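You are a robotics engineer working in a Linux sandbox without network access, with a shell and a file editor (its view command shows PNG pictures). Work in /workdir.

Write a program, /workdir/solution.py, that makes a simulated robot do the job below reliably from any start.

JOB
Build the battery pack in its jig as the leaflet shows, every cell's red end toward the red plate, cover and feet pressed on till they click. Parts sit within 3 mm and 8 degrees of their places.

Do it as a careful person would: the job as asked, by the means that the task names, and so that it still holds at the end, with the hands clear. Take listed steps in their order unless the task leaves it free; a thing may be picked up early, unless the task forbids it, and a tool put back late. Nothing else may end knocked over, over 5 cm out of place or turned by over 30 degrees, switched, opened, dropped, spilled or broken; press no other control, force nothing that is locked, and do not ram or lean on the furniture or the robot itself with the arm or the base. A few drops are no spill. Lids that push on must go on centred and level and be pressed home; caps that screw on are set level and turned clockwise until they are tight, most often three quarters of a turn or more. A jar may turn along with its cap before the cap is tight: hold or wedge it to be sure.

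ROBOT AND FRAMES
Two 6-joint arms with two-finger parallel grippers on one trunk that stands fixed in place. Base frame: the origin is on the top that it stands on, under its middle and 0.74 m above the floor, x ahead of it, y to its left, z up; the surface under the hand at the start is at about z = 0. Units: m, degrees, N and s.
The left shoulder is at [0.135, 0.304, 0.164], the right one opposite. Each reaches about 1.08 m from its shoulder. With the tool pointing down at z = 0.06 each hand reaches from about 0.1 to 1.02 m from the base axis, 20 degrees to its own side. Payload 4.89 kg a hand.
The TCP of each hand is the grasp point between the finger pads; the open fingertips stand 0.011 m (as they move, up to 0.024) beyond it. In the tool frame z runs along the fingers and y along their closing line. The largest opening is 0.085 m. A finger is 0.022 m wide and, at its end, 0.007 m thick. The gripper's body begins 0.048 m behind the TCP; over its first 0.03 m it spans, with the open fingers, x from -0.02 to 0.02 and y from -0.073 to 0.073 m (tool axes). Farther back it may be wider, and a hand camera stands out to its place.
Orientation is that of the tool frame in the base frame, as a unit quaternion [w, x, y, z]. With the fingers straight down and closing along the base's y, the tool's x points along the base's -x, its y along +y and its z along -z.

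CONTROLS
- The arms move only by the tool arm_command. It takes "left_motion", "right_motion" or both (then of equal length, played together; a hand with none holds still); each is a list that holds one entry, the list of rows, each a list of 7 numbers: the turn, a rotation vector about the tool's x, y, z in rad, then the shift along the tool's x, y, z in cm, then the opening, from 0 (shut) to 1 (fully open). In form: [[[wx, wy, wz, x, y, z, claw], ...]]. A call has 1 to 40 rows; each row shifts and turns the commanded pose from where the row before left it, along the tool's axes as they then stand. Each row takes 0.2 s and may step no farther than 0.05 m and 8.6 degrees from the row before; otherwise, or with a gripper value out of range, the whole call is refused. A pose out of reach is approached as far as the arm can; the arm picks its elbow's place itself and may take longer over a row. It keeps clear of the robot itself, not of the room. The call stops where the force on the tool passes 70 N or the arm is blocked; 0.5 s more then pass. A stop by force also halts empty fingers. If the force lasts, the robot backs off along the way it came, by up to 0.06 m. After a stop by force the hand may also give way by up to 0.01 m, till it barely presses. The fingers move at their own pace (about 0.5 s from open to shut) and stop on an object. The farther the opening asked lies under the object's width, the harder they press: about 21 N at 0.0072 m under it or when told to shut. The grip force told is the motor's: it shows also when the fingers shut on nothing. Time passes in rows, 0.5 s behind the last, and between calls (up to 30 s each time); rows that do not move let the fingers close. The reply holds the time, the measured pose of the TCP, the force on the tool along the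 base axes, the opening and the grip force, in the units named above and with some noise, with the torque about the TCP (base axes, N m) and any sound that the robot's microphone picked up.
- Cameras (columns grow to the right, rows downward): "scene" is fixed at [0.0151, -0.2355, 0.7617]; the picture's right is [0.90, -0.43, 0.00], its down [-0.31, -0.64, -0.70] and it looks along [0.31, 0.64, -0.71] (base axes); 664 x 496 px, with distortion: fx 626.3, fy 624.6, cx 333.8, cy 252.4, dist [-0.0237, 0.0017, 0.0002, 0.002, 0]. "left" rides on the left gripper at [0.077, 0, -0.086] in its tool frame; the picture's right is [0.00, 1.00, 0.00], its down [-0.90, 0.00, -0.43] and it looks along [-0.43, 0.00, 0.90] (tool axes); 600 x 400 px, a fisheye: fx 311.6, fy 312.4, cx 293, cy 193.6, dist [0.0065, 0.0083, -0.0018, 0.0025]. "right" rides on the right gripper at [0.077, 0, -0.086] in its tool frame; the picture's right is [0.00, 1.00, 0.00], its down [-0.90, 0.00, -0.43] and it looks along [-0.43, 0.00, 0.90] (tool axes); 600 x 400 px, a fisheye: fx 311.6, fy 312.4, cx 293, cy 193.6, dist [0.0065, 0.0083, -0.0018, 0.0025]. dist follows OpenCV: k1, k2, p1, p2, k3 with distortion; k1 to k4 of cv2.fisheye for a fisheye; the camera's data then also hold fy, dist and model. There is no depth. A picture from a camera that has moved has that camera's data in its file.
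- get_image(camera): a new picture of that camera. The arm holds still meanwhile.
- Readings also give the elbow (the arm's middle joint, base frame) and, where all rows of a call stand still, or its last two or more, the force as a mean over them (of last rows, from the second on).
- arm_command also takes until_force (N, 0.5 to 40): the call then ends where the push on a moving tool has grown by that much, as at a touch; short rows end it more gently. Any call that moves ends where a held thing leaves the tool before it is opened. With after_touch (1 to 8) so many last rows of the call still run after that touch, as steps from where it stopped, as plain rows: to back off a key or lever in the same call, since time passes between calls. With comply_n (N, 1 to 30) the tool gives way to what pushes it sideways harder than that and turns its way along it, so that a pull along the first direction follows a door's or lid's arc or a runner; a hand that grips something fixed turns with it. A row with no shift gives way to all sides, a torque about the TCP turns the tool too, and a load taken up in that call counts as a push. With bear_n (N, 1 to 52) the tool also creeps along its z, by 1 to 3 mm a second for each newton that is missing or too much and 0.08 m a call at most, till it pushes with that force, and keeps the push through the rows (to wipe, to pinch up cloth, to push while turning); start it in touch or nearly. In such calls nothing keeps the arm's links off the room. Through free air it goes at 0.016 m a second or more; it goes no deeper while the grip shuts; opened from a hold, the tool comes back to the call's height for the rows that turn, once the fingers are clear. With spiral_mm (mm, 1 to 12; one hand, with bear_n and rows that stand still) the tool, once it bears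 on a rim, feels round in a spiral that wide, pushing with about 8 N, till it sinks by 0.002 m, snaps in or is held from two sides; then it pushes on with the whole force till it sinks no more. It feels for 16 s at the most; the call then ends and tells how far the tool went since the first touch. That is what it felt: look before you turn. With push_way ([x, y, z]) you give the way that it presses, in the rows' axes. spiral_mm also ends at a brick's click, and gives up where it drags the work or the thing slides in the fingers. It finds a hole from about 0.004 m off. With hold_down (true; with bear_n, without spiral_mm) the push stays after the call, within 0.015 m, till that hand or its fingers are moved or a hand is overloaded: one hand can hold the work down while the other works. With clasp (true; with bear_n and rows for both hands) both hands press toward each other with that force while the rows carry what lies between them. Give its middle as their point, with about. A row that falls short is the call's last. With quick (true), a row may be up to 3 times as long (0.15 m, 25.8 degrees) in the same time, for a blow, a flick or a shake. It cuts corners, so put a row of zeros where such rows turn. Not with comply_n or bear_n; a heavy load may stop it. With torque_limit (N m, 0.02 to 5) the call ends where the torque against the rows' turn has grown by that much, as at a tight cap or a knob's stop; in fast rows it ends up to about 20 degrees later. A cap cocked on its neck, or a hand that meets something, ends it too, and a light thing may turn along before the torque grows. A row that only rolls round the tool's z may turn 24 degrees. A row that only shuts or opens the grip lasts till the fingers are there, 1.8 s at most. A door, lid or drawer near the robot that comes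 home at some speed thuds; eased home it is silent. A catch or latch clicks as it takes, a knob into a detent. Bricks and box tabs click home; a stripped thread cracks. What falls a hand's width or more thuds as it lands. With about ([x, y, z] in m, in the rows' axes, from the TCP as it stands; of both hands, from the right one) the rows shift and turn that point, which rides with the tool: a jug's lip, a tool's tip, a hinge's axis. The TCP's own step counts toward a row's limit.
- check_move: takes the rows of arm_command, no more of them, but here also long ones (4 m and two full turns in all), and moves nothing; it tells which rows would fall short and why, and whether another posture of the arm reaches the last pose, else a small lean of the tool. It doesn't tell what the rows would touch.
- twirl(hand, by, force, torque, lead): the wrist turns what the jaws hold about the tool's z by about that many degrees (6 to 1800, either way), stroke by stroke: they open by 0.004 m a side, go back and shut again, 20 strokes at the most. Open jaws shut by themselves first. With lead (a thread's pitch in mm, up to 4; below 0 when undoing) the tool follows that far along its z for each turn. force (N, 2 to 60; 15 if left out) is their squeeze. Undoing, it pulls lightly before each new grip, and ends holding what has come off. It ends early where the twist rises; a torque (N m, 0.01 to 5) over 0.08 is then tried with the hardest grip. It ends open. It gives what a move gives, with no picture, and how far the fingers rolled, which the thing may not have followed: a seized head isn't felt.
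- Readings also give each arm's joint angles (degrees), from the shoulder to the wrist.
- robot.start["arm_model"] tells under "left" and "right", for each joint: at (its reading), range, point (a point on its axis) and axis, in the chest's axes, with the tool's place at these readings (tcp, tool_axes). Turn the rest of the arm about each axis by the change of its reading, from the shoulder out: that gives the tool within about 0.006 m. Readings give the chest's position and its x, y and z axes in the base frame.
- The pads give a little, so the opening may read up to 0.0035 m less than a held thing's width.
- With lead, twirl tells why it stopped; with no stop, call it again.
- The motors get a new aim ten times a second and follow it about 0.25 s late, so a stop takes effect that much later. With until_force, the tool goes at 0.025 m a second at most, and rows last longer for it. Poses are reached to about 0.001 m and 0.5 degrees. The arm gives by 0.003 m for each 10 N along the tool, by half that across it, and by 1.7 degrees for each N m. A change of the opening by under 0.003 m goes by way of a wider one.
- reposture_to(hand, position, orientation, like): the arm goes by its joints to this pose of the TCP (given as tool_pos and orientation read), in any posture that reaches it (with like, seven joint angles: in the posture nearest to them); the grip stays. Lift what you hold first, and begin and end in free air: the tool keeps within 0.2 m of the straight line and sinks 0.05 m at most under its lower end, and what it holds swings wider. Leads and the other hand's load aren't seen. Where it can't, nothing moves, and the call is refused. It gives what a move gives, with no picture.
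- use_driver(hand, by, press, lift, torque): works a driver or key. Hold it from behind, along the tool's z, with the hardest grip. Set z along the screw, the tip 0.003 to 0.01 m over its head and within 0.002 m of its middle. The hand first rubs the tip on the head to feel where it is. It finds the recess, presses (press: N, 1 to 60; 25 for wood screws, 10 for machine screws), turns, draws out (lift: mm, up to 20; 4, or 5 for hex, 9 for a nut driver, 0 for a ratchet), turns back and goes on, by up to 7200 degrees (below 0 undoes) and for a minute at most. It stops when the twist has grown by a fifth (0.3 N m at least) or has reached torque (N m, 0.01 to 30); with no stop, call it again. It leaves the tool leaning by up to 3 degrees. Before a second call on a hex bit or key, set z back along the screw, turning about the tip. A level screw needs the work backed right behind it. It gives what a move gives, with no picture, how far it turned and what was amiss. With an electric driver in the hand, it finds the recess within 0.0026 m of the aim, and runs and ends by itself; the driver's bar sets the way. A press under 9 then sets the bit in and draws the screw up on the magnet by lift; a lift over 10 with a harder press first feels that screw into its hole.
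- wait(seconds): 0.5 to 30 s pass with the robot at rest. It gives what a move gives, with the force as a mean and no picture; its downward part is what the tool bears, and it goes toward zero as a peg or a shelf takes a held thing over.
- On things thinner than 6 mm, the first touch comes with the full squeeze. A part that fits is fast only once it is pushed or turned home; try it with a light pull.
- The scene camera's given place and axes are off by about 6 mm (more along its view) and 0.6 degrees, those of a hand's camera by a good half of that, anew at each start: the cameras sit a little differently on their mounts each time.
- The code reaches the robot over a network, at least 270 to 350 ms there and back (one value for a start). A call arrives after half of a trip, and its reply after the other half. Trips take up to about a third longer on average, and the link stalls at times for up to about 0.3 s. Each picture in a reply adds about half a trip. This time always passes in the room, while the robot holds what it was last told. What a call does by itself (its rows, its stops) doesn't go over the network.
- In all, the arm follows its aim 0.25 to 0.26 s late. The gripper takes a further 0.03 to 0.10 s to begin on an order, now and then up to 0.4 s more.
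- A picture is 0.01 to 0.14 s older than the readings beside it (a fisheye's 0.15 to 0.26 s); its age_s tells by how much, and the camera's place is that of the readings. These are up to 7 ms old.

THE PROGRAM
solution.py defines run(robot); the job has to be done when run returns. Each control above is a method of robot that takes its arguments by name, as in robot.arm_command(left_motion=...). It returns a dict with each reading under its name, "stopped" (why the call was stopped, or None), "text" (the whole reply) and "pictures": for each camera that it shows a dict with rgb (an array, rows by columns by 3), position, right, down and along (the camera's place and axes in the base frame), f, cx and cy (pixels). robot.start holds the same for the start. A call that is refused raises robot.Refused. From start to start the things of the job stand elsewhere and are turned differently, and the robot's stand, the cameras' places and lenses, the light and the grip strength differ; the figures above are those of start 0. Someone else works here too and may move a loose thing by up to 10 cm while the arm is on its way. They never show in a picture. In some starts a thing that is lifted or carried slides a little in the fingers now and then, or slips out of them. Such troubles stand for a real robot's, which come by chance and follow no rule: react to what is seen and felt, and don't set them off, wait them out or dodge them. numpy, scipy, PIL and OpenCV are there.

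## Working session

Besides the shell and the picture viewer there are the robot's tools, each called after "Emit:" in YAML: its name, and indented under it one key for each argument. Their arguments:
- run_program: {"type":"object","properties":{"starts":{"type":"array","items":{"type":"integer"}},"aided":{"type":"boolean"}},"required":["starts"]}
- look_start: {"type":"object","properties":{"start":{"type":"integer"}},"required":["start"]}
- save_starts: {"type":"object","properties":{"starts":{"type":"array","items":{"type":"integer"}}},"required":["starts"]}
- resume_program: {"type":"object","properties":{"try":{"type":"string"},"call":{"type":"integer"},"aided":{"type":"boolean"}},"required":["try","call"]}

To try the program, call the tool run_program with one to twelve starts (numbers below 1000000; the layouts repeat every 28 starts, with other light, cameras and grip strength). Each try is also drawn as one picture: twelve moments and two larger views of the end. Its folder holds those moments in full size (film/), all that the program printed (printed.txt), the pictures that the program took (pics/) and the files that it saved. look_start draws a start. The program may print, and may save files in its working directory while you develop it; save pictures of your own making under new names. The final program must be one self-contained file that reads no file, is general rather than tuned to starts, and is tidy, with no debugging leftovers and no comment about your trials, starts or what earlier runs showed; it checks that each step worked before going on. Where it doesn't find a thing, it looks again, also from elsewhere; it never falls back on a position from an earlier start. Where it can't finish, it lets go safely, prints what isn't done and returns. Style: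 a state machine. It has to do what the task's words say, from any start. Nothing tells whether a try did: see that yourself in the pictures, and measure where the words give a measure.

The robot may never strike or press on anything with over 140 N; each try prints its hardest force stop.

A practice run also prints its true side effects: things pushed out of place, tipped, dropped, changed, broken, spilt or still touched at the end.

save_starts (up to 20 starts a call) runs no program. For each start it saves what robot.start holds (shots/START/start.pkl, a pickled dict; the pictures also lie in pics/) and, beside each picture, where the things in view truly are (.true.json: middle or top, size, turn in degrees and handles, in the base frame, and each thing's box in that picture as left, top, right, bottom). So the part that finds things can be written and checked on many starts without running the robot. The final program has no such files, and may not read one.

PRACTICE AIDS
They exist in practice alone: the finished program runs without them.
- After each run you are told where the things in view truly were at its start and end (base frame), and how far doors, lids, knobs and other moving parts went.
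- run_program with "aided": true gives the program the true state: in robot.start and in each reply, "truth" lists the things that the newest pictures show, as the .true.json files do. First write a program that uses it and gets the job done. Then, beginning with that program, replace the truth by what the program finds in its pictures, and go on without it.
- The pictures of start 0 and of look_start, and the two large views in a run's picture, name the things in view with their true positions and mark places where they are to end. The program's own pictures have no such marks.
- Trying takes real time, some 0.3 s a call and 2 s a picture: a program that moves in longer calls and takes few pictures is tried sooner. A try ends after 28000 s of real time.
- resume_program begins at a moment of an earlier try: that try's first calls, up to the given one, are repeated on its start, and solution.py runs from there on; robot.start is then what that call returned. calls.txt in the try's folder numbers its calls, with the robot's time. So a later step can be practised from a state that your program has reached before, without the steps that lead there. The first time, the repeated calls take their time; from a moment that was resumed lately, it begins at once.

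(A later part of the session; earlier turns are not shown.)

```bash
cd /workdir; cat src/e_*.py src/f_*.py
```

```text
# ---------------------------------------------------------------- planning

HOVER = 0.04
LONGEST_DROP = 8
# Where the arms must not go: too far back, too far to the right, and into the robot's pedestal and mast.
BOUNDS = Boxes.spanning((-900, -450, -1500, 1500, -100, 1500), (-900, 1500, -1500, -750, -100, 1500),
                        (-150, 65, -60, 60, -100, 130), (-150, 25, -25, 25, 0, 900))


def crowding(room):
    """The cost of having little room left."""
    return np.where(room > -0.003, (np.clip(0.025 - room, 0, None) / 0.01) ** 2, np.inf)


def cheapest(costs, most):
    """The indices of so many of the lowest finite costs."""
    order = np.argsort(costs, None)[:most]
    return zip(*np.unravel_index(order[np.isfinite(costs.ravel()[order])], costs.shape))


@dataclass
class Hold:
    """How an arm holds a part: grip is the tool's pose in the part's frame. It is let go by drop over target."""
    arm: Arm
    pinch: Pinch
    grip: np.ndarray
    cost: float
    target: np.ndarray = None
    drop: float = 0

    def hand(self):
        """The room that the hand takes, in the part's frame, as it comes, shuts, opens and goes."""
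        opened = hand_boxes(self.pinch.opening)
        return (opened + opened.at(shift(-0.015 * Z)) + hand_boxes(self.pinch.width * MM)).at(self.grip)


class Planner:
    """Keeps the arms clear of each other, of themselves, of the wall and of the leaflet."""

    def __init__(self, arms):
        self.arms, self.mishaps = arms, {arm: [] for arm in arms}
        self.clear_height = 0.045
        leftmost = max(np.max(arm.linkage.links(arm.joints, WIDEST), (0, 1))[1] for arm in arms)
        self.room = BOUNDS + Boxes.spanning((-900, 900, leftmost / MM + 80, 1500, -100, 1500),
                                            (520, 900, -900, 900, -100, 270))

    def furnish(self, jig):
        self.room = BOUNDS + ROOM.at(jig)

    def other(self, arm):
        return self.arms[1 - self.arms.index(arm)]

    def margin(self, arm, joints, opening, their_joints=None, hands_meet=False):
        """The least room left anywhere, in metres. The other arm is parked unless its joints are given."""
        linkage, guards, other = arm.linkage, Linkage.GUARDS, self.other(arm)
        spare = linkage.travel_left(joints)
        valid = spare > -0.02
        a, b = linkage.links(joints[valid], opening)
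        i, j = Linkage.OWN_PAIRS
        own = capsule_gaps((a[:, i], b[:, i], guards[i]), (a[:, j], b[:, j], guards[j])).min(-1)
        theirs = np.broadcast_to(PARKED[other.side] if their_joints is None else their_joints, joints.shape)
        between = capsule_gaps((a[:, :, None], b[:, :, None], guards[:, None]),
                               (*other.linkage.links(theirs[valid][:, None], other.opening), guards))
        between[:, Linkage.HAND:, Linkage.HAND:] += hands_meet
        points = a[:, :, None] + (b - a)[:, :, None] * np.linspace(0, 1, 4)[:, None]
        room = (self.room.distance(points).min(-1) - Linkage.RADII).min(-1) - 0.004
        heights = points[..., 2].min(-1) - Linkage.RADII
        bench = np.minimum(heights[:, Linkage.SHOULDER:Linkage.HAND].min(-1) - 0.03,
                           heights[:, Linkage.HAND:Linkage.FINGERS].min(-1) - 0.012)
        spare[valid] = np.min([spare[valid], own, between.min((-1, -2)), room, bench], 0)
        return np.nan_to_num(spare, nan=-1)

    def awkwardness(self, arm, stages, opening, steepest=56):
        """The cost of each tool pose of stages[0], which is reached by way of the other stages."""
        tools = stages[0]
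        slant = np.degrees(np.arccos(np.clip(-tools[..., 2, 2], -1, 1)))
        costs, fine = np.full(slant.shape, np.inf), slant < steepest
        room = self.margin(arm, arm.linkage.joints(np.stack(stages)[:, fine]), opening).min(0)
        costs[fine] = (slant[fine] / 30) ** 2 + crowding(room)
        for mishap in self.mishaps[arm]:
            apart = np.hypot(norm((tools - mishap)[..., :3, 3]) / 0.015, norm(norm((tools - mishap)[..., :3, :3])) / 0.6)
            costs += np.where(apart < 0.15, np.inf, 6 * np.exp(-apart ** 2))
        return costs

    def lifted(self, arm, tools, height, opening):
        """The tools so much higher: straight up or, where that is cramped, back along the fingers."""
        up = raised(tools, height)
        back = tools @ shift(height / np.minimum(tools[..., 2, 2:3], -0.5) * Z)
        rooms = [self.margin(arm, arm.linkage.joints(poses), opening) for poses in (up, back)]
        return np.where((rooms[0] < np.minimum(rooms[1] - MM, 12 * MM))[:, None, None], back, up)

    # -- ways through the air

    def routes(self, arm, goal):
        """Free ways to the goal joints, the shortest first, each as tool poses a row apart."""
        start, other = arm.linkage.joints(arm.aim), self.other(arm)
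        start = arm.joints if np.isnan(start).any() else start
        opening = max(arm.opening, arm.width)
        body = hand_boxes(opening)
        corners = (body if arm.load is None else body + arm.load).corners()
        solid = self.room if other.load is None else self.room + other.load.at(other.pose)

        def rooms(joints):
            tools = arm.linkage.tool(joints)
            points = corners @ np.swapaxes(tools[:, :3, :3], 1, 2) + tools[:, None, :3, 3]
            return np.stack([self.margin(arm, joints, opening, other.joints),
                             points[..., 2].min(-1) - self.clear_height + 0.014, solid.distance(points).min(-1)], -1)

        ends = np.array([start, goal])
        allowed = rooms(ends) - 0.003

        def free(a, b):
            joints = np.linspace(a, b, int(abs(b - a).max() / 3) + 3)
            away = abs(joints[:, None] - ends).max(-1)[..., None] * 0.0003
            return (rooms(joints) >= np.minimum((allowed + away).min(1), 0.012)).all()

        for stops in self.detours(arm, start, goal):
            stops = [start, *stops, goal]
            if all(free(a, b) for a, b in zip(stops, stops[1:])):
                yield [pose for a, b in zip(stops, stops[1:]) for pose in self.steps(arm, a, b)]

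    def detours(self, arm, start, goal):
        """Lists of joint poses to pass on the way, the shortest first."""
        yield []
        linkage, random = arm.linkage, np.random.default_rng(0)
        ends = linkage.tool(np.array([start, goal]))
        for height in (0.03, 0.08, 0.15):
            above = linkage.joints(raised(ends, height))
            if not np.isnan(above).any():
                yield list(above)
        blend = random.uniform(0, 1, (600, 2, 6))
        stops = start + (goal - start) * np.sort(blend, 1)
        stops += random.normal(size=blend.shape) * (12, 12, 18, 15, 12, 10) * random.uniform(0.2, 2, (600, 1, 1))
        stops[::2, 1] = stops[::2, 0]
        stops = stops[(self.margin(arm, stops, WIDEST, self.other(arm).joints) > 0.012).all(-1)]
        length = norm(stops[:, 0] - start) + norm(stops[:, 1] - stops[:, 0]) + norm(goal - stops[:, 1])
        yield from stops[np.argsort(length)[:120]]

    @staticmethod
    def steps(arm, start, goal):
        for rows in count(1):
            poses = arm.linkage.tool(np.linspace(start, goal, rows + 1))
            moves = untwist(inverse(poses[:-1]) @ poses[1:])
            if norm(moves[:, :3]).max() < 0.04 and norm(moves[:, 3:]).max() < np.radians(7.5):
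                return list(poses[1:])

    # -- poses to look and to press from

    def viewpoints(self, arm, target, distance, unlike):
        """Tool poses that put the target before the camera, from other sides than the pictures in unlike."""
        yaw, pitch, roll = np.array(list(product(range(0, 360, 15), (-25, -12, 0, 12, 25), (-25, -12, 0, 12, 25)))).T
        poses = shift(target) @ turn(Z, yaw) @ turn(Y, -pitch) @ turn(X, roll) @ DOWN
        sight = np.array([-np.sin(0.3), 0, np.cos(0.3)])
        poses = poses @ shift(-sight * distance - CAMERA)
        joints, sights = arm.linkage.joints(poses), poses[:, :3, :3] @ sight
        fine = self.margin(arm, joints, WIDEST) > 0.015
        fine &= hand_boxes(WIDEST).at(poses).corners()[..., 2].min(-1) > self.clear_height
        costs = np.degrees(np.arccos(-sights[:, 2])) / 10 + abs(joints - arm.joints).max(-1) / 60
        for picture in unlike:
            costs += 4 * (poses[:, :3, 1] @ picture.pose[:3, 0] > 0.4)
            costs += 3 * np.exp(-(norm(sights - unit(target - picture.eye)) / 0.3) ** 2)
        return [poses[index] for index in cheapest(np.where(fine, costs, np.inf), 4)]

    def touches(self, arm, point, things):
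        """Tool poses that rest the shut fingertips on the point, the handiest first."""
        yaw, lean = np.array(list(product(range(0, 360, 15), range(-40, 41, 10)))).T
        poses = shift(point) @ turn(Z, yaw) @ turn(Y, lean) @ shift(-0.011 * np.sign(lean)[:, None] * X)
        poses = poses @ DOWN @ shift(-fingertip(0) * Z)
        costs = self.awkwardness(arm, [poses, raised(poses, 0.025)], 0) + (lean / 17) ** 2
        costs += abs(arm.linkage.joints(poses) - arm.joints).max(-1) / 60
        fine = hand_boxes(0).at(poses).gap(things) > 0.7 * MM
        return [poses[index] for index in cheapest(np.where(fine, costs, np.inf), 4)]

    # -- ways to hold a part

    def picks(self, arm, pinch, part, things):
        """The pinch's grips, and what it costs to take the part up with each."""
        grips, costs = pinch.grips(part.kind.half)
        if pinch.faces is not None and (part.pose @ pinch.faces)[:, 2, 2].max() < 0.7:
            return grips[:0], costs[:0]
        tools = part.pose @ grips
        lifted = self.lifted(arm, tools, max(self.clear_height - part.kind.underside(part.pose), 0.02), pinch.opening)
        costs = costs + self.awkwardness(arm, [tools, tools @ shift(-HOVER * Z), lifted], pinch.opening)
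        grips, costs, tools = (values[np.isfinite(costs)] for values in (grips, costs, tools))
        fine = hand_boxes(pinch.opening).at(tools).gap(things) > MM
        return grips[fine], costs[fine]

    def placings(self, arm, pinch, grips, costs, part, targets, things, most_drop):
        """Holds, with these grips, that put the part on one of the targets and touch no things."""
        tools = targets[:, None] @ grips
        lifted = raised(tools, self.clear_height - part.kind.underside(targets)[:, None])
        costs = costs + self.awkwardness(arm, [tools, lifted], pinch.opening)
        costs += np.nan_to_num(abs(arm.linkage.joints(tools) - arm.linkage.joints(part.pose @ grips)).max(-1)) / 300
        hand = hand_boxes((pinch.width + 4) * MM) + hand_boxes(pinch.width * MM)
        drops = np.arange(0, most_drop + 0.1, 0.5) * MM
        for t, g in cheapest(costs, 40):
            fits = hand.at(raised(tools[t, g], drops)).gap(things) > 0.7 * MM
            if fits.any():
                drop = drops[fits.argmax()]
                yield Hold(arm, pinch, grips[g], costs[t, g] + drop / (4 * MM), targets[t], drop)

    def carries(self, part, targets, things, most_drop):
        """The holds with which one arm takes the part to one of the targets, best first."""
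        holds = []
        for pinch, arm in product(part.kind.pinches, self.arms):
            if all(hold.cost > pinch.cost for hold in holds):
                holds += self.placings(arm, pinch, *self.picks(arm, pinch, part, things), part, targets, things, most_drop)
        return sorted(holds, key=lambda hold: hold.cost)

    def handy(self, kind, places):
        """Those of the places in which the part stands upright, or lies so that an arm could stand it up."""
        fine = places[:, 2, 2] > 0.5
        for pinch, arm in product([pinch for pinch in kind.pinches if pinch.faces is ON_SIDE], self.arms):
            grips = pinch.grips(kind.half)[0]
            tools = places[~fine, None] @ grips[grips[:, 2, 2] < -0.6]
            fine[~fine] = np.isfinite(self.awkwardness(arm, [tools, tools @ shift(-HOVER * Z)], pinch.opening)).any(-1)
        return places[fine]

    def relay(self, part, targets, things):
        """Two holds, if there are any: one takes the part up and hands it to the other, which puts it on a target."""
        kind, pairs = part.kind, []
        for giver, taker in (self.arms, self.arms[::-1]):
            gives = [Hold(giver, pinch, grip, cost) for pinch in kind.pinches
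                     for grip, cost in zip(*self.picks(giver, pinch, part, things))]
            takes = [hold for pinch in kind.pinches if pinch.faces is None for hold in
                     self.placings(taker, pinch, *pinch.grips(kind.half), part, targets, things, kind.drop)]
            pairs += product(*(sorted(holds, key=lambda hold: hold.cost)[:30] for holds in (gives, takes)))
        pairs.sort(key=lambda pair: pair[0].cost + pair[1].cost)
        for give, take in islice((pair for pair in pairs if pair[0].hand().gap(pair[1].hand()) > 1.5 * MM), 8):
            give.target = self.meeting(part, give, take)
            if give.target is not None:
                return [give, take]
        return []

    def meeting(self, part, give, take):
        """A pose of the part, low over the bench, at which both arms can hold it."""
        middle = Rotation.align_vectors(Z[None], -(give.grip + take.grip)[None, :3, 2])[0].as_rotvec()
        draws = np.random.default_rng(0).uniform((0.25, 0, 0.06, 0, -12, -12), (0.45, 0.35, 0.1, 360, 12, 12), (1000, 6))
        poses = shift(draws[:, :3]) @ turn(Z, draws[:, 3]) @ turn(X, draws[:, 4]) @ turn(Y, draws[:, 5])
        poses = poses @ twist(np.r_[0, 0, 0, middle])
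        giving, taking, coming = (hold.arm.linkage.joints(poses @ hold.grip @ shift(-back * Z))
                                  for hold, back in ((give, 0), (take, 0), (take, 1.5 * HOVER)))
        room = np.min([self.margin(give.arm, giving, give.pinch.opening, taking, hands_meet=True),
                       self.margin(take.arm, taking, take.pinch.opening, giving, hands_meet=True),
                       self.margin(take.arm, coming, take.pinch.opening, giving)], 0)
        costs = crowding(room - 0.01) + norm(draws[:, :3] - part.pose[:3, 3]) / 0.1 + draws[:, 2] / 0.03
        costs += self.awkwardness(give.arm, [poses @ give.grip], give.pinch.opening, 65)
        costs += self.awkwardness(take.arm, [poses @ take.grip], take.pinch.opening, 65)
        costs[part.kind.underside(poses) < self.clear_height] = np.inf
        return next((poses[index] for index in cheapest(costs, 1)), None)


# ---------------------------------------------------------------- what is on the bench

# The kinds that are hardest to mistake come first, so that their places are ruled out for the others.
KINDS = (CELL, COVER, PLATES['red'], PLATES['yellow'], PLATES['blue'], BOARD, FUSE, PLATES['black'], FOOT)
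# The heights, in millimetres, at which a fallen part is looked for.
SUPPORTS = (0, 4, 8, 12, 16, 21, 26, 30)


def levelled(pose):
    """The pose turned, by as little as it takes, until one of its axes is upright."""
    axis = max((*pose[:3, :3].T, *-pose[:3, :3].T), key=lambda axis: axis[2])
    return nudge(pose, np.r_[0, 0, 0, unit(np.cross(axis, Z)) * np.arccos(min(axis[2], 1))])


class Bench:
    """The jig, the loose parts and the seats, as far as they have been seen.

    upset holds the kinds of which one may have fallen; hints are places that need another look;
    phantoms are finds that did not hold up, and count against the next find in the same place.
    """
    CELL_SIZE = 4 * MM

    def __init__(self):
        self.jig, self.bare = None, 0
        self.parts, self.hints, self.phantoms, self.upset = [], [], [], set()
        self.seats = seats()

    def loose(self, kind):
        return [part for part in self.parts if part.kind is kind]

    def missing(self, kind):
        return max(sum(seat.kind is kind and seat.part is None for seat in self.seats) - len(self.loose(kind)), 0)

    def stretch(self, *kinds):
        """Where to look for parts of these kinds."""
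        return WHOLE_BENCH if CELL in kinds and CELL in self.upset else BENCH

    def forget(self, part):
        self.parts = [other for other in self.parts if other is not part]
        self.upset.add(part.kind)

    def fill(self, seat, part):
        self.forget(part)
        seat.part = Part(seat.kind, self.jig @ seat.pose)
        self.upset, self.phantoms = set(filter(self.missing, self.upset)), []

    def things(self, but=None, fixed=TOP + SHELL):
        """Boxes round everything that the fingers must not touch."""
        parts = self.parts + [seat.part for seat in self.seats if seat.part]
        return sum((part.box for part in parts if part is not but), fixed.at(self.jig))

    def occupant(self, seat):
        """A loose part that has come to lie in or just over the seat."""
        for part in self.loose(seat.kind):
            for pose in self.jig @ seat.pose @ seat.kind.symmetries:
                off = difference(part.pose, pose)
                if norm(off[:2]) < 4 * MM and off[2] < 10 * MM and norm(off[3:]) < np.radians(22):
                    return part
        return None

    def clearings(self, part):
        """Poses in which the part would rest on the bare bench with room all round, upright or on its side."""
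        points = sheet(self.jig, *BENCH, 0, self.CELL_SIZE)
        room = cv2.distanceTransform(np.pad(np.uint8(self.bare > 0.5), 1), cv2.DIST_L2, 3)[1:-1, 1:-1] * self.CELL_SIZE
        room = np.minimum(room, self.things(part, ROOM + SHELL).distance(points))
        places, start = [], part.pose[:3, 3]
        for point in sorted(points[room > part.kind.half.max() + 0.018], key=lambda point: norm(point - start)):
            if all(norm(point - place) > 0.035 + 0.2 * norm(point - start) for place in places):
                places.append(point)
        lying = shift(-start) @ levelled(part.pose)
        rests = [UPRIGHT[0], *(ON_SIDE if lying[2, 2] < -0.5 else [lying] if lying[2, 2] < 0.5 else [])]
        return [np.array([shift(place - part.kind.underside(rest) * Z) @ turn(Z, yaw) @ rest
                          for place in places for yaw in range(0, 360, 30)]).reshape(-1, 4, 4) for rest in rests]

    def measure(self, part, pictures):
        """Fits the part to the pictures that show it best. From 0 to 1, how well they agree; None if too few do."""
        kind, blind = part.kind, self.things(but=part)
        key = kind.figure(part.pose, part.pose[:3, 3] + Z)[0].box.at(part.pose).corners()
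        views = [picture for picture in pictures if picture.shows(key).mean() > 0.7]
        views = sorted(views, key=lambda picture: picture.pixel_size(part.pose[:3, 3]))[:4]
        if len(views) < 2:
            return None
        if part.fallen:
            levers = np.sqrt(dot(kind.half, kind.half) - kind.half ** 2)
            match = fit(kind, part.pose, views, looseness(part.pose, (2, 2, 2), np.degrees(3 * MM / levers)), blind)
            level = levelled(match.pose)
            support = min((0, kind.stands * MM), key=lambda height: abs(height - kind.underside(level)))
            if abs(support - kind.underside(level)) < 2.5 * MM:
                lying = fit(kind, raised(level, support - kind.underside(level)), views, kind.sliding, blind)
                match = lying if lying.found > match.found - 0.06 else match
        else:
            match = fit(kind, part.pose, views, kind.sliding, blind)
        part.pose = match.pose
        if kind.telltale and abs(part.pose[2, 2]) < 0.5:
            part.pose = right_way_up(kind, part.pose, views)
        return match.found * np.median([tint(kind, part.pose, view) for view in views])

    def possible(self, part):
        """Whether the part would lie clear of the jig and of the known parts or, if it fell, at most rest on them."""
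        if part.fallen:
            return part.box.gap(self.things(part, TOP + JIG_PLATE)) > -2.5 * MM
        return part.box.gap(self.things(part, SHELL)) > 2 * MM

    def candidates(self, kind, pictures):
        for rest, fallen in [(UPRIGHT[0], False)] + [(rest, True) for rest in kind.rests if kind in self.upset]:
            key = kind.figure(rest, Z)[0]
            like_shell = key.colour == 'black' and key.shape != 'window'
            taken = self.things(fixed=ROOM + (SHELL if like_shell else JIG_PLATE))
            supports = SUPPORTS if fallen else [kind.stands]
            for pose in spot(kind, rest, supports, pictures, self.jig, self.stretch(kind), taken, self.missing(kind) + 3):
                yield Part(kind, pose, fallen)

    def survey(self, pictures):
        """Forgets the loose parts that the pictures contradict, and adds the missing ones that they show."""
        self.hints = []
        share, worth = mosaic(pictures, sheet(self.jig, *BENCH, 0, self.CELL_SIZE), bareness)
        self.bare = np.where(worth > 0.05, share, self.bare)
        for part in list(self.parts):
            pose, score = part.pose, self.measure(part, pictures)
            part.pose = pose
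            if score is not None and score < 0.3:
                self.forget(part)
        for kind in filter(self.missing, KINDS):
            scores = {part: self.credit(part, pictures) for part in self.candidates(kind, pictures)}
            if kind in self.upset: note('   cand', kind.name, [(round(s, 2), (p.pose[:3, 3] * 1000).round().astype(int).tolist(), round(float(p.pose[2, 2]), 1), int(self.possible(p))) for p, s in sorted(scores.items(), key=lambda x: -x[1])[:3]])
            for part in sorted(scores, key=lambda part: -scores[part]):
                if self.missing(kind) and self.possible(part):
                    if scores[part] > kind.least_score:
                        self.parts.append(part)
                    elif scores[part] > 0.35:
                        self.hints.append(part.pose[:3, 3])

    def credit(self, part, pictures):
        """How far a find is to be believed; one that too few pictures show is just worth another look."""
        score = self.measure(part, pictures)
        doubts = sum(phantom.kind is part.kind and phantom.apart(part) < 8 * MM for phantom in self.phantoms)
        return 0.4 if score is None else float(score) - 0.03 * part.fallen - 0.08 * doubts
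```

```bash
cd /workdir; cat src/g_*.py; cat dev/hook.py dev/snap.py dev/sub.py dev/build.py
```

```text
# ---------------------------------------------------------------- the job

class State(Enum):
    FIND_JIG = auto()
    CALIBRATE = auto()
    SEARCH = auto()
    PLAN = auto()
    APPROACH = auto()
    GRASP = auto()
    CARRY = auto()
    HAND_OVER = auto()
    SET_DOWN = auto()
    INSERT = auto()
    PRESS = auto()
    CHECK = auto()
    RECOVER = auto()
    FINISH = auto()
    DONE = auto()


# Where to try next, in millimetres across and along a part, when it lands on the rim of its seat.
FEELERS = ((0, 0), (0, 0), (0.8, 0), (-0.8, 0), (0, 1), (0, -1), (1.4, 0.8), (-1.4, -0.8), (1.4, -0.8), (-1.4, 0.8))
MOST_SETBACKS = 12
MOST_LOOKS = 20


class Job:
    """The state machine: each state is a method that returns the next state, or raises Trouble."""

    def __init__(self, robot):
        self.link = Link(robot)
        self.arms = [Arm(self.link, side) for side in ('left', 'right')]
        self.planner, self.bench = Planner(self.arms), Bench()
        self.calibrated = False
        self.pictures = []      # taken since anything on the bench was last moved
        self.lead = None        # where the part that is looked for was last
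        self.doubted = None     # the last part that did not look right from the hand over it
        self.part = None
        self.hold = None        # how the part is, or is about to be, held
        self.goals = []         # what the part is being carried to: the next hold, the seat or (None) the bench
        self.setbacks = 0       # since the last part was seated
        self.clicks = 0         # heard until then

    def run(self, state=State.FIND_JIG):
        while state is not State.DONE:
            state = self.step(state)

    def step(self, state):
        try:
            return getattr(self, state.name.lower())()
        except Trouble as trouble:
            print(f'{state.name}: {trouble}')
            self.setbacks += 1
            return (trouble.then or State.RECOVER) if self.setbacks < MOST_SETBACKS else State.FINISH

    @property
    def seat(self):
        return next((seat for seat in self.bench.seats if seat.part is None), None)

    # -- moving and looking

    def move(self, arm, joints, onward=()):
        """Takes the arm to the joints through free air, if it could also go on through onward. Tells whether it went."""
        for poses in islice(self.planner.routes(arm, joints), 4):
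            if arm.reaches([*poses, *onward]):
                arm.follow(poses)
                return True
        return False

    def park(self, arm):
        if abs(arm.joints - PARKED[arm.side]).max() > 5 and not self.move(arm, np.array(PARKED[arm.side], float)):
            raise Trouble(f'the {arm.side} arm finds no way aside')

    def travel(self, arm, pose, *onward):
        """Moves the tool to the pose, with the other arm out of the way. What proves out of reach is remembered."""
        if self.planner.other(arm).load is None:
            self.park(self.planner.other(arm))
        self.arm = arm
        went = self.move(arm, arm.linkage.joints(pose), onward)
        if not went:
            self.planner.mishaps[arm].append(onward[0] if onward else pose)
        return went

    def rise(self, arm):
        """Lifts the hand and its load, gently at first, until they are clear of all that is on the bench."""
        opening = max(arm.opening, arm.width)
        hand = hand_boxes(opening)
        height = self.planner.clear_height - (hand if arm.load is None else hand + arm.load).at(arm.aim).corners()[:, 2].min()
        if height > 0:
            way = difference(self.planner.lifted(arm, arm.aim[None], height, opening)[0], arm.aim)[:3]
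            heights = np.unique(np.cumsum(np.minimum(np.arange(3, 20), 10) * MM).clip(0, height))
            arm.follow(shift(heights[:, None] / height * way) @ arm.aim, rest=0)

    def look(self, target, distance, arms=None, unlike=()):
        """A picture of the target, if one can be had."""
        for arm in arms or (self.arm, self.planner.other(self.arm)):
            for pose in self.planner.viewpoints(arm, target, distance, unlike):
                arm.opening = WIDEST
                if self.travel(arm, pose):
                    return [arm.picture()]
        return []

    # -- gripping and pressing

    def holding(self, hold):
        return -3.5 * MM < hold.arm.width - hold.pinch.width * MM < 1.5 * MM

    def confirm(self, hold):
        if not self.holding(hold):
            raise Trouble(f'the {self.part.kind.name} is not between the fingers')

    def take(self, hold, pose):
        """Brings the open fingers round the part at the pose, and shuts them."""
        arm, tool = hold.arm, pose @ hold.grip
        arm.slide(tool @ shift(-0.015 * Z), step=0.01, rest=1)
        goal = tool
        if arm.feel(tool, 6, 0.005):
            short = -(inverse(tool) @ arm.pose)[2, 3]
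            if short > 2 * MM:
                self.planner.mishaps[arm].append(tool)
                raise Trouble('the fingers met something')
            goal = tool @ shift(-(short + MM) * Z)
        arm.settle(goal, goal, (1, 0.5, 1, 1, 1, 1))
        if norm(difference(arm.pose, goal)[:3]) > 4 * MM:
            self.planner.mishaps[arm].append(tool)
            raise Trouble(f'the {arm.side} hand does not get to the {self.part.kind.name}')
        # The fingers centre and square the part; it keeps its place only in the plane of the pads.
        hold.grip = hold.grip @ twist(untwist(inverse(tool) @ arm.pose) * (1, 0, 1, 0, 1, 0))
        arm.set_opening(0)
        if not self.holding(hold):
            self.planner.mishaps[arm].append(tool)
        self.confirm(hold)
        arm.load = self.part.kind.box.at(inverse(hold.grip))

    def let_go(self):
        hold, self.hold = self.hold, None
        hold.arm.load = None
        hold.arm.set_opening(max(hold.arm.width, hold.pinch.width * MM) + 4 * MM)
        self.rise(hold.arm)

    def push(self, point, force, middle=None):
        """Presses on the point with the shut fingertips. Returns how far over it they stopped.

        Given the part's middle, an end that stands high is also drawn toward it, off the rib that it has caught on.
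        """
        things = self.bench.things(but=self.part)
        for arm in (self.arm, self.planner.other(self.arm)):
            for touch in self.planner.touches(arm, point, things):
                arm.opening = 0
                if self.travel(arm, raised(touch, max(self.planner.clear_height - point[2], 0.015)), touch):
                    arm.slide(raised(touch, 0.013), step=0.006, rest=0)
                    arm.feel(raised(touch, -0.006), force, 0.002)
                    height = difference(arm.pose, touch)[2]
                    if middle is not None and height > 3 * MM:
                        drawn = np.arange(6)[:, None] * MM * unit((middle - point) * (1, 1, 0))
                        arm.play(shift(drawn - 4 * MM * Z) @ arm.aim, free=False)
                    self.rise(arm)
                    return height
        raise Trouble(f'the {self.seat.name} cannot be reached to press it')

    # -- states

    def find_jig(self):
        """Finds the jig in the first pictures or, failing that, in a sweep over the bench."""
        first = [arm.first_picture for arm in self.arms]
        sweep = (picture for y in (0.2, 0.4, 0, 0.3, -0.2) for picture in self.look(np.array([0.3, y, 0]), 0.33))
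        for picture in chain([] if self.setbacks else first, sweep):
            jig, score = spot_jig(picture)
            jig, marks, _ = max((adjust(jig @ turn(Z, yaw), [picture], 5 * MM) for yaw in ALONG), key=lambda way: way[1])
            if score > 0.3 and marks >= 3:
                self.bench.jig = jig
                self.planner.furnish(jig)
                return State.CALIBRATE
        raise Trouble('the jig was not found')

    def calibrate(self):
        """Measures on the shell's marks how each camera sits, and makes the two arms agree about the jig."""
        jigs, self.pictures = [], []
        for arm in self.arms:
            jig, pictures = self.bench.jig, []
            for *place, distance in ((0, 0.08, 0.18), (0.03, 0, 0.22), (0, -0.08, 0.18), (-0.02, 0.04, 0.17), (0.02, -0.05, 0.2)):
                pictures += self.look(carry(jig, (*place, 0)), distance, [arm], pictures)
            for reach in (8 * MM, 3 * MM):
                jig, marks, miss = adjust(jig, pictures, reach, [arm.camera])
            note('calibrated', arm.side, len(pictures), marks, round(miss, 2), (untwist(arm.camera.mount) * 1000).round(1), (untwist(jig) * 1000).round(1))
            if marks < 15 or miss > 0.7:
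                raise Trouble(f'the {arm.side} camera does not see the marks in the shell well enough')
            grid = sheet(jig, *BENCH, 0, 0.01)
            arm.camera.grey *= np.median(np.vstack([picture.colours(grid)[picture.shows(grid)] for picture in pictures]), 0)
            jigs.append(jig)
            self.pictures += pictures
        self.bench.jig = nudge(jigs[0], difference(jigs[1], jigs[0]) / 2)
        self.planner.furnish(self.bench.jig)
        for arm, jig in zip(self.arms, jigs):
            arm.camera.stand = self.bench.jig @ inverse(jig)
            arm.aim = arm.camera.stand @ arm.aim
        self.calibrated = True
        return State.SEARCH

    def search(self):
        """Looks at the lead from three sides, then wherever the bench is least known, until nothing is missing."""
        bench, lead = self.bench, self.lead
        grid = sheet(bench.jig, *bench.stretch(*filter(bench.missing, KINDS)), 0.01, 0.02)
        likely = (self.planner.room.distance(grid) > 0) * (1 if lead is None else np.exp(-norm(grid - lead) / 0.15))
        tried = np.zeros(grid.shape[:2])
        for looks in range(1, MOST_LOOKS + 1):
            views = tried + sum(picture.shows(grid) & (norm(grid - picture.eye) < 0.36) for picture in self.pictures)
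            need = cv2.GaussianBlur(0.4 ** views * likely, (0, 0), 3, borderType=cv2.BORDER_CONSTANT)
            need += sum(np.exp(-norm(grid - hint) / 0.02) for hint in bench.hints) * 0.2 ** tried
            near = lead is not None and looks <= 3
            target = lead if near else grid[np.unravel_index(need.argmax(), need.shape)]
            tried += norm(grid - target) < 0.05
            self.pictures += self.look(target, 0.2 if near else 0.26, unlike=self.pictures[-2 if near else -1:])
            if looks >= (6 if lead is None else 3) and self.pictures:
                bench.survey(self.pictures)
                if not any(map(bench.missing, KINDS)):
                    break
        note('searched', looks, [(kind.name, bench.missing(kind)) for kind in KINDS if bench.missing(kind)])
        self.pictures, self.lead, bench.hints = [], None, []
        return State.PLAN

    def plan(self):
        """Chooses the next part and its way: straight to the seat, from hand to hand, or first to a better place."""
        seat, bench, planner = self.seat, self.bench, self.planner
        if seat is None:
            return State.FINISH
        kind, targets = seat.kind, bench.jig @ seat.pose @ seat.kind.symmetries
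        planner.clear_height = max(bench.things().corners()[:, 2].max() + 0.012, 0.045)
        occupant = bench.occupant(seat)
        if seat.presses < 2 and (occupant or kind in bench.upset and bench.missing(kind)):
            self.part = occupant or Part(kind, bench.jig @ seat.pose)
            return State.PRESS
        seat.presses = 0
        waiting = [bench.occupant(other) for other in bench.seats if other.part is None]
        parts = [occupant] if occupant else [part for part in bench.loose(kind) if part not in waiting]
        if not parts:
            bench.upset.add(kind)
            raise Trouble(f'the {seat.name} was not found')
        for group in ([part for part in parts if part.fallen], [part for part in parts if not part.fallen]):
            ways = [(hold, part) for part in group for hold in planner.carries(part, targets, bench.things(but=part), kind.drop)]
            if ways:
                self.hold, self.part = min(ways, key=lambda way: way[0].cost + 1.5 * (way[0].arm is not self.arm))
                self.goals = [seat]
                return State.APPROACH
            for self.part in group:
                if holds := self.roundabout(self.part, targets):
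                    self.hold, *self.goals = holds
                    return State.APPROACH
        raise Trouble(f'there is no way to take the {kind.name} to its seat')

    def roundabout(self, part, targets):
        """A first hold and the goals that follow it, for a part that no hand can take straight to its seat."""
        kind, planner, things = part.kind, self.planner, self.bench.things(but=part)
        if holds := planner.relay(part, targets, things):
            return [*holds, self.seat]
        for places in self.bench.clearings(part):
            for hold in planner.carries(part, planner.handy(kind, places), things, LONGEST_DROP)[:12]:
                if self.leads_on(Part(kind, hold.target), targets, things):
                    return [hold, None]
        return []

    def leads_on(self, part, targets, things):
        """Whether a part that is set down so could next go to its seat or, if it lies, be stood up."""
        planner = self.planner
        return (planner.carries(part, targets, things, part.kind.drop)
                or part.pose[2, 2] < 0.5 and planner.carries(part, self.bench.clearings(part)[0], things, LONGEST_DROP)
                or planner.relay(part, targets, things))

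    def approach(self):
        """Hovers over the part and makes sure that it is still there, unless a new search has just confirmed that."""
        hold, part = self.hold, self.part
        arm, pick = hold.arm, part.pose @ hold.grip
        arm.set_opening(hold.pinch.opening)
        note(self.seat.name, arm.side, 'pinch', part.kind.pinches.index(hold.pinch), 'cost %.1f drop %.1f' % (hold.cost, hold.drop * 1000), [type(g).__name__ for g in self.goals])
        if not self.travel(arm, pick @ shift(-HOVER * Z), pick, *self.planner.lifted(arm, pick[None], 0.04, arm.opening)):
            return State.PLAN
        match = fit(part.kind, part.pose, [arm.picture()], part.kind.sliding, self.bench.things(but=part))
        note('  hover', (difference(match.pose, part.pose) * 1000).round(1)[[0, 1, 5]], round(match.seen, 2), round(match.found, 2), true_near(self, match.pose))
        if match.found > 0.5 and Part(part.kind, match.pose).apart(part) < 3.5 * MM:
            part.pose = match.pose
        elif self.doubted is None or self.doubted.apart(part) > 2 * MM:
            self.doubted = part
            self.bench.phantoms.append(part)
            raise Trouble(f'the {part.kind.name} is not where it was seen')
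        self.doubted = None
        return State.GRASP

    def grasp(self):
        self.take(self.hold, self.part.pose)
        self.rise(self.hold.arm)
        self.confirm(self.hold)
        return State.CARRY

    def carry(self):
        """Takes the part over its next goal."""
        hold, goal = self.hold, self.goals[0]
        place = hold.target @ hold.grip
        above = raised(place, max(self.planner.clear_height - self.part.kind.underside(hold.target), 0))
        if not self.travel(hold.arm, above, place):
            raise Trouble(f'the {hold.arm.side} arm cannot take the {self.part.kind.name} there')
        self.confirm(hold)
        return State.SET_DOWN if goal is None else State.INSERT if goal is self.seat else State.HAND_OVER

    def hand_over(self):
        giver, taker = self.hold, self.goals[0]
        pose = giver.arm.pose @ inverse(giver.grip)
        taker.arm.opening = taker.pinch.opening
        if not self.travel(taker.arm, pose @ taker.grip @ shift(-1.5 * HOVER * Z), pose @ taker.grip):
            raise Trouble(f'the {taker.arm.side} hand cannot reach the other')
        self.confirm(giver)
        idle = taker
        try:
            self.take(taker, pose)
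            self.hold, self.goals, idle = taker, self.goals[1:], giver
        finally:
            idle.arm.load = None
            idle.arm.set_opening(idle.pinch.opening)
            idle.arm.slide(idle.arm.aim @ shift(-1.5 * HOVER * Z), step=0.006)
        self.confirm(taker)
        return State.CARRY

    def set_down(self):
        """Stands the part on the bench, to be found and taken anew."""
        hold = self.hold
        place = raised(hold.target @ hold.grip, hold.drop)
        hold.arm.slide(raised(place, 0.01), step=0.01)
        hold.arm.feel(place if hold.drop else raised(place, -2 * MM), 3, 0.002)
        self.let_go()
        self.bench.forget(self.part)
        self.lead, self.part = hold.target[:3, 3], None
        self.setbacks += 1
        return State.SEARCH

    def insert(self):
        """Looks once more at the shell and at the part in the fingers, then feels the part into its seat."""
        hold, seat = self.hold, self.seat
        arm, kind = hold.arm, seat.kind
        picture, held = arm.picture(), arm.pose @ inverse(hold.grip)
        match = fit(kind, held, [picture], looseness(arm.pose, (2, 0.3, 1.5), (0.3, 5, 0.5)))
        slid = difference(match.pose, held)
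        unslid = fit(kind, held, [picture], looseness(arm.pose, (0.5, 0.3, 0.5), (0.3, 0.7, 0.5)))
        if match.seen > 0.25 and match.found > max(0.6, unslid.found + 0.15) and (norm(slid[:3]) > 3.5 * MM or norm(slid[3:]) > np.radians(6)):
            hold.grip = inverse(match.pose) @ arm.pose
        jig, marks, _ = adjust(self.bench.jig, [picture], 2 * MM)
        target = shift(0.7 * (marks >= 3) * difference(jig @ seat.pose, hold.target)[:3]) @ hold.target
        note('  w', arm.width, 'in hand', (untwist(inverse(arm.pose) @ match.pose @ inverse(held) @ arm.pose) * 1000).round(1), round(match.seen, 2), round(match.found, 2), round(unslid.found, 2), 'jig', marks, (difference(target, hold.target)[:2] * 1000).round(1), true_near(self, held))
        place = target @ hold.grip
        height = seat.rim + 1.5 * MM - kind.underside(target)
        arm.slide(raised(place, height), step=0.01)
        arm.settle(raised(place, height), target, np.maximum(kind.slack, (0.5, 0.5, 0, 0, 0, 0)))
        for across, along in FEELERS:
            aside = shift(target[:3, :2] @ (across * MM, along * MM)) @ place
            arm.slide(raised(aside, height), step=0.002, rest=0)
            arm.feel(raised(aside, hold.drop or -3 * MM), 8, 0.001)
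            self.confirm(hold)
            height = difference(arm.pose, place)[2] + 1.5 * MM
            note('  feel', round(hold.drop * 1000, 1), (difference(arm.pose, place)[:3] * 1000).round(1), 'clicks', self.link.clicks)
            if height < hold.drop + 3 * MM:
                break
        if height > hold.drop + 4.5 * MM:
            raise Trouble(f'the {seat.name} does not go in')
        if kind is CELL:
            arm.settle(raised(place, hold.drop), target, kind.slack)
        self.part.pose = target
        self.let_go()
        return State.PRESS

    def press(self):
        """Presses the part home, at its ends too if it stands proud, and tells by touch that it is there."""
        seat, kind = self.seat, self.seat.kind
        seat.presses += 1
        middle, *ends = carry(self.bench.jig @ seat.pose, kind.thumbs * kind.half)
        force = 20 if kind.snaps else 6
        height = self.push(middle, force)
        for firmer in (1.5, 2):
            note('  press %.1f' % (height * 1000), 'clicks', self.link.clicks)
            if height > 1.5 * MM or kind.snaps and height > -2.5 * MM and self.link.clicks == self.clicks:
                for end in ends:
                    h = self.push(end, firmer * force, None if kind.snaps else middle)
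                    note('   end %.1f' % (h * 1000))
                height = self.push(middle, firmer * force)
        if height < -2.2 * MM and self.part not in self.bench.parts:
            seat.presses, self.part = 2, None
            return State.PLAN
        if abs(height) > 2.2 * MM:
            raise Trouble(f'the {seat.name} ' + ('stands proud' if height > 0 else 'is not in its seat'))
        if kind is FOOT and self.link.clicks == self.clicks:
            self.bench.forget(self.part)
            self.doubted = Part(FOOT, self.bench.jig @ seat.pose @ INVERTED[0], fallen=True)
            self.bench.parts.append(self.doubted)
            self.part = None
            raise Trouble(f'the {seat.name} does not click and may be upside down', then=State.PLAN)
        if kind.snaps and self.link.clicks == self.clicks:
            print(f'the {seat.name} is down, but no click was heard')
        return State.CHECK

    def check(self):
        """Looks at the seated part; a black one does not stand out, and the touch has to do."""
        seat, kind, arm = self.seat, self.seat.kind, self.arm
        pose, pictures = self.bench.jig @ seat.pose, []
        while kind.patches[0].colour != 'black':
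            if pictures:
                pictures += self.look(pose[:3, 3], 0.17, unlike=pictures) or pictures[-1:]
            else:
                arm.opening = 0.03
                arm.slide(raised(arm.aim, 0.015))
                pictures = [arm.picture()]
            match = fit(kind, pose, pictures, looseness(pose, (1, 1, 1), (2, 2, 2)), self.bench.things(but=self.part))
            note('  seated', (difference(match.pose, pose) * 1000).round(1), round(match.seen, 2), round(match.found, 2), true_near(self, pose, 0.008))
            if match.found > 0.68 and match.seen > 0.3 and norm(difference(match.pose, pose)[:3]) < 2.5 * MM:
                break
            if len(pictures) == 3:
                raise Trouble(f'the {seat.name} does not look right in its seat')
        self.bench.fill(seat, self.part)
        self.part, self.setbacks, self.clicks = None, 0, self.link.clicks
        return State.PLAN

    def recover(self):
        """Sets down what is still held, or else withdraws and looks for the part anew."""
        if not self.calibrated:
            return State.FIND_JIG
        hold, part = self.hold, self.part
        if part is not None:
            self.lead = part.pose[:3, 3]
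        if hold and hold.arm.load is not None and self.holding(hold):
            self.rise(hold.arm)
            things = self.bench.things(but=part)
            for places in self.bench.clearings(part):
                ways = self.planner.placings(hold.arm, hold.pinch, hold.grip[None], 0, part, places, things, LONGEST_DROP)
                if way := min(ways, key=lambda way: way.cost, default=None):
                    self.hold, self.goals = way, [None]
                    return State.CARRY
        self.stand_down()
        if part is not None:
            self.bench.forget(part)
        self.part = None
        return State.SEARCH

    def stand_down(self):
        """Lowers a held part until it rests on something, lets go, and lifts both hands clear."""
        if self.hold:
            arm = self.hold.arm
            if arm.load is not None:
                self.lead = (arm.pose @ inverse(self.hold.grip))[:3, 3] * (1, 1, 0) + 0.01 * Z
                if self.holding(self.hold):
                    arm.feel(raised(arm.aim, -arm.load.at(arm.aim).corners()[:, 2].min()), 4, 0.004)
            self.let_go()
        for arm in self.arms:
            self.rise(arm)

    def finish(self):
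        for step in (self.stand_down, *(partial(self.park, arm) for arm in self.arms)):
            try:
                step()
            except Trouble as trouble:
                print(f'FINISH: {trouble}')
        undone = [seat.name for seat in self.bench.seats if seat.part is None]
        print(f'Not done: {", ".join(undone)}.' if undone else 'The battery pack is built.')
        return State.DONE


def run(robot):
    Job(robot).run()
# ---- dev hook
import time, sys, builtins, traceback
np.set_printoptions(suppress=True, linewidth=200)
_out=open('out.txt','w')
def note(*a): builtins.print(*a,file=_out,flush=True)
def print(*a,**k):
    if 'file' in k: return builtins.print(*a,**k)
    builtins.print(*a); note('!!',*a)
class Spy:
    def __init__(s, robot): s.r=robot; s.start=robot.start; s.Refused=robot.Refused; s.n=0; s.log=open('log.txt','w'); s.truth=robot.start.get('truth')
    def __getattr__(s, name):
        def f(**kw):
            s.n+=1
            rep=getattr(s.r,name)(**kw)
            if 'truth' in rep: s.truth=rep['truth']
            opt={k:(v if 'motion' not in k else len(v[0])) for k,v in kw.items()}
            h='left' if 'left_motion' in kw else 'right'
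            if f'{h}_tool_pos' in rep:
                extra=[l for l in rep['text'].split('\n') if not l.startswith(('left','right','time','chest'))]
                print(s.n,name,opt,'t',rep['time'],'pos',rep[h+'_tool_pos'],'F',rep[h+'_contact_force'],'w',rep[h+'_gripper_width'],rep[h+'_gripper_force'],rep['stopped'],extra,file=s.log,flush=True)
            else: print(s.n,name,opt,rep['text'][:200].replace('\n',' ') if name!='get_image' else '',file=s.log,flush=True)
            return rep
        return f
_picture=Arm.picture
def _pic(self):
    p=_picture(self); os.makedirs('pk',exist_ok=True)
    d=dict(p.data); d['rgb']=cv2.imencode('.png',d['rgb'])[1]
    pickle.dump(dict(data=d,side=self.side,pose=self.pose,width=self.width,mount=self.camera.mount,stand=self.camera.stand,grey=self.camera.grey,truth=self.link.robot.truth),open(f'pk/{self.link.robot.n}.pkl','wb'))
    return p
Arm.picture=_pic
_step=Job.step
def _st(self,state):
    spy=self.link.robot
    print('==',spy.n,state.name,self.seat and self.seat.name,'cpu %.0f'%time.process_time(),file=spy.log,flush=True)
    os.makedirs('snap',exist_ok=True)
    Packer(open(f'snap/{spy.n}_{state.name}.pkl','wb')).dump((self,state.name,self.link.clicks,{k:v for k,v in self.link.readings.items() if k!='pictures'}))
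    if state.name in globals().get('STOP',()): return State.DONE
    if 'meddle' in globals():
        state=meddle(self,state) or state
    return _step(self,state)
Job.step=_st
def true_near(job,pose,reach=0.02):
    T=[t for t in (job.link.robot.truth or []) if norm(np.array(t['centre'])-pose[:3,3])<reach and 'shell' not in t['name']]
    return [(t['name'][:8],(np.array(t['centre'])*1000-pose[:3,3]*1000).round().astype(int).tolist(),t['tilt'],t['yaw']) for t in T]
def run(robot):
    spy=Spy(robot); res=globals().get('RESUME')
    if res:
        link=Link(spy); job,state,link.clicks,_=unpack(res,link); state=State[state]
        spy.n=int(os.path.basename(res).split('_')[0])
    else: job,state=Job(spy),State.FIND_JIG
    job.run(state)
import pickle, os, io
class Packer(pickle.Pickler):
    def persistent_id(s,o):
        if isinstance(o,type) and globals().get(o.__name__) is o and o.__module__==Job.__module__: return ('class',o.__name__)
        if isinstance(o,Kind): return ('kind',KINDS.index(o))
        if isinstance(o,Pinch): return next(('pinch',i,k.pinches.index(o)) for i,k in enumerate(KINDS) if o in k.pinches)
        if isinstance(o,Link): return ('link',)
        if isinstance(o,Picture): return ('none',)
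class Unpacker(pickle.Unpickler):
    def persistent_load(s,p):
        return globals()[p[1]] if p[0]=='class' else KINDS[p[1]] if p[0]=='kind' else KINDS[p[1]].pinches[p[2]] if p[0]=='pinch' else s.link if p[0]=='link' else None
def unpack(path,link=None):
    u=Unpacker(open(path,'rb')); u.link=link; job,state,clicks,readings=u.load(); job.pictures=[]; return job,state,clicks,readings
import glob
def sub(k,a,b):
    p=glob.glob(f'/workdir/src/{k}_*.py')[0] if len(k)==1 else k
    s=open(p).read(); assert s.count(a)>=1,(p,a); open(p,'w').write(s.replace(a,b))
def between(k,a,b,new):
    """replace from the start of a up to (not including) b"""
    p=glob.glob(f'/workdir/src/{k}_*.py')[0]
    s=open(p).read(); i=s.index(a); j=s.index(b,i+1) if b else len(s); open(p,'w').write(s[:i]+new+s[j:])
import sys,glob
parts=sorted(glob.glob('/workdir/src/[a-z]_*.py'))
src=''.join(open(p).read() for p in parts)
open('/workdir/dev/core.py','w').write(src)
out=src+''.join('\n\n'+open(p).read() for p in sys.argv[1:])
open('/workdir/solution.py','w').write(out.rstrip()+'\n')
```

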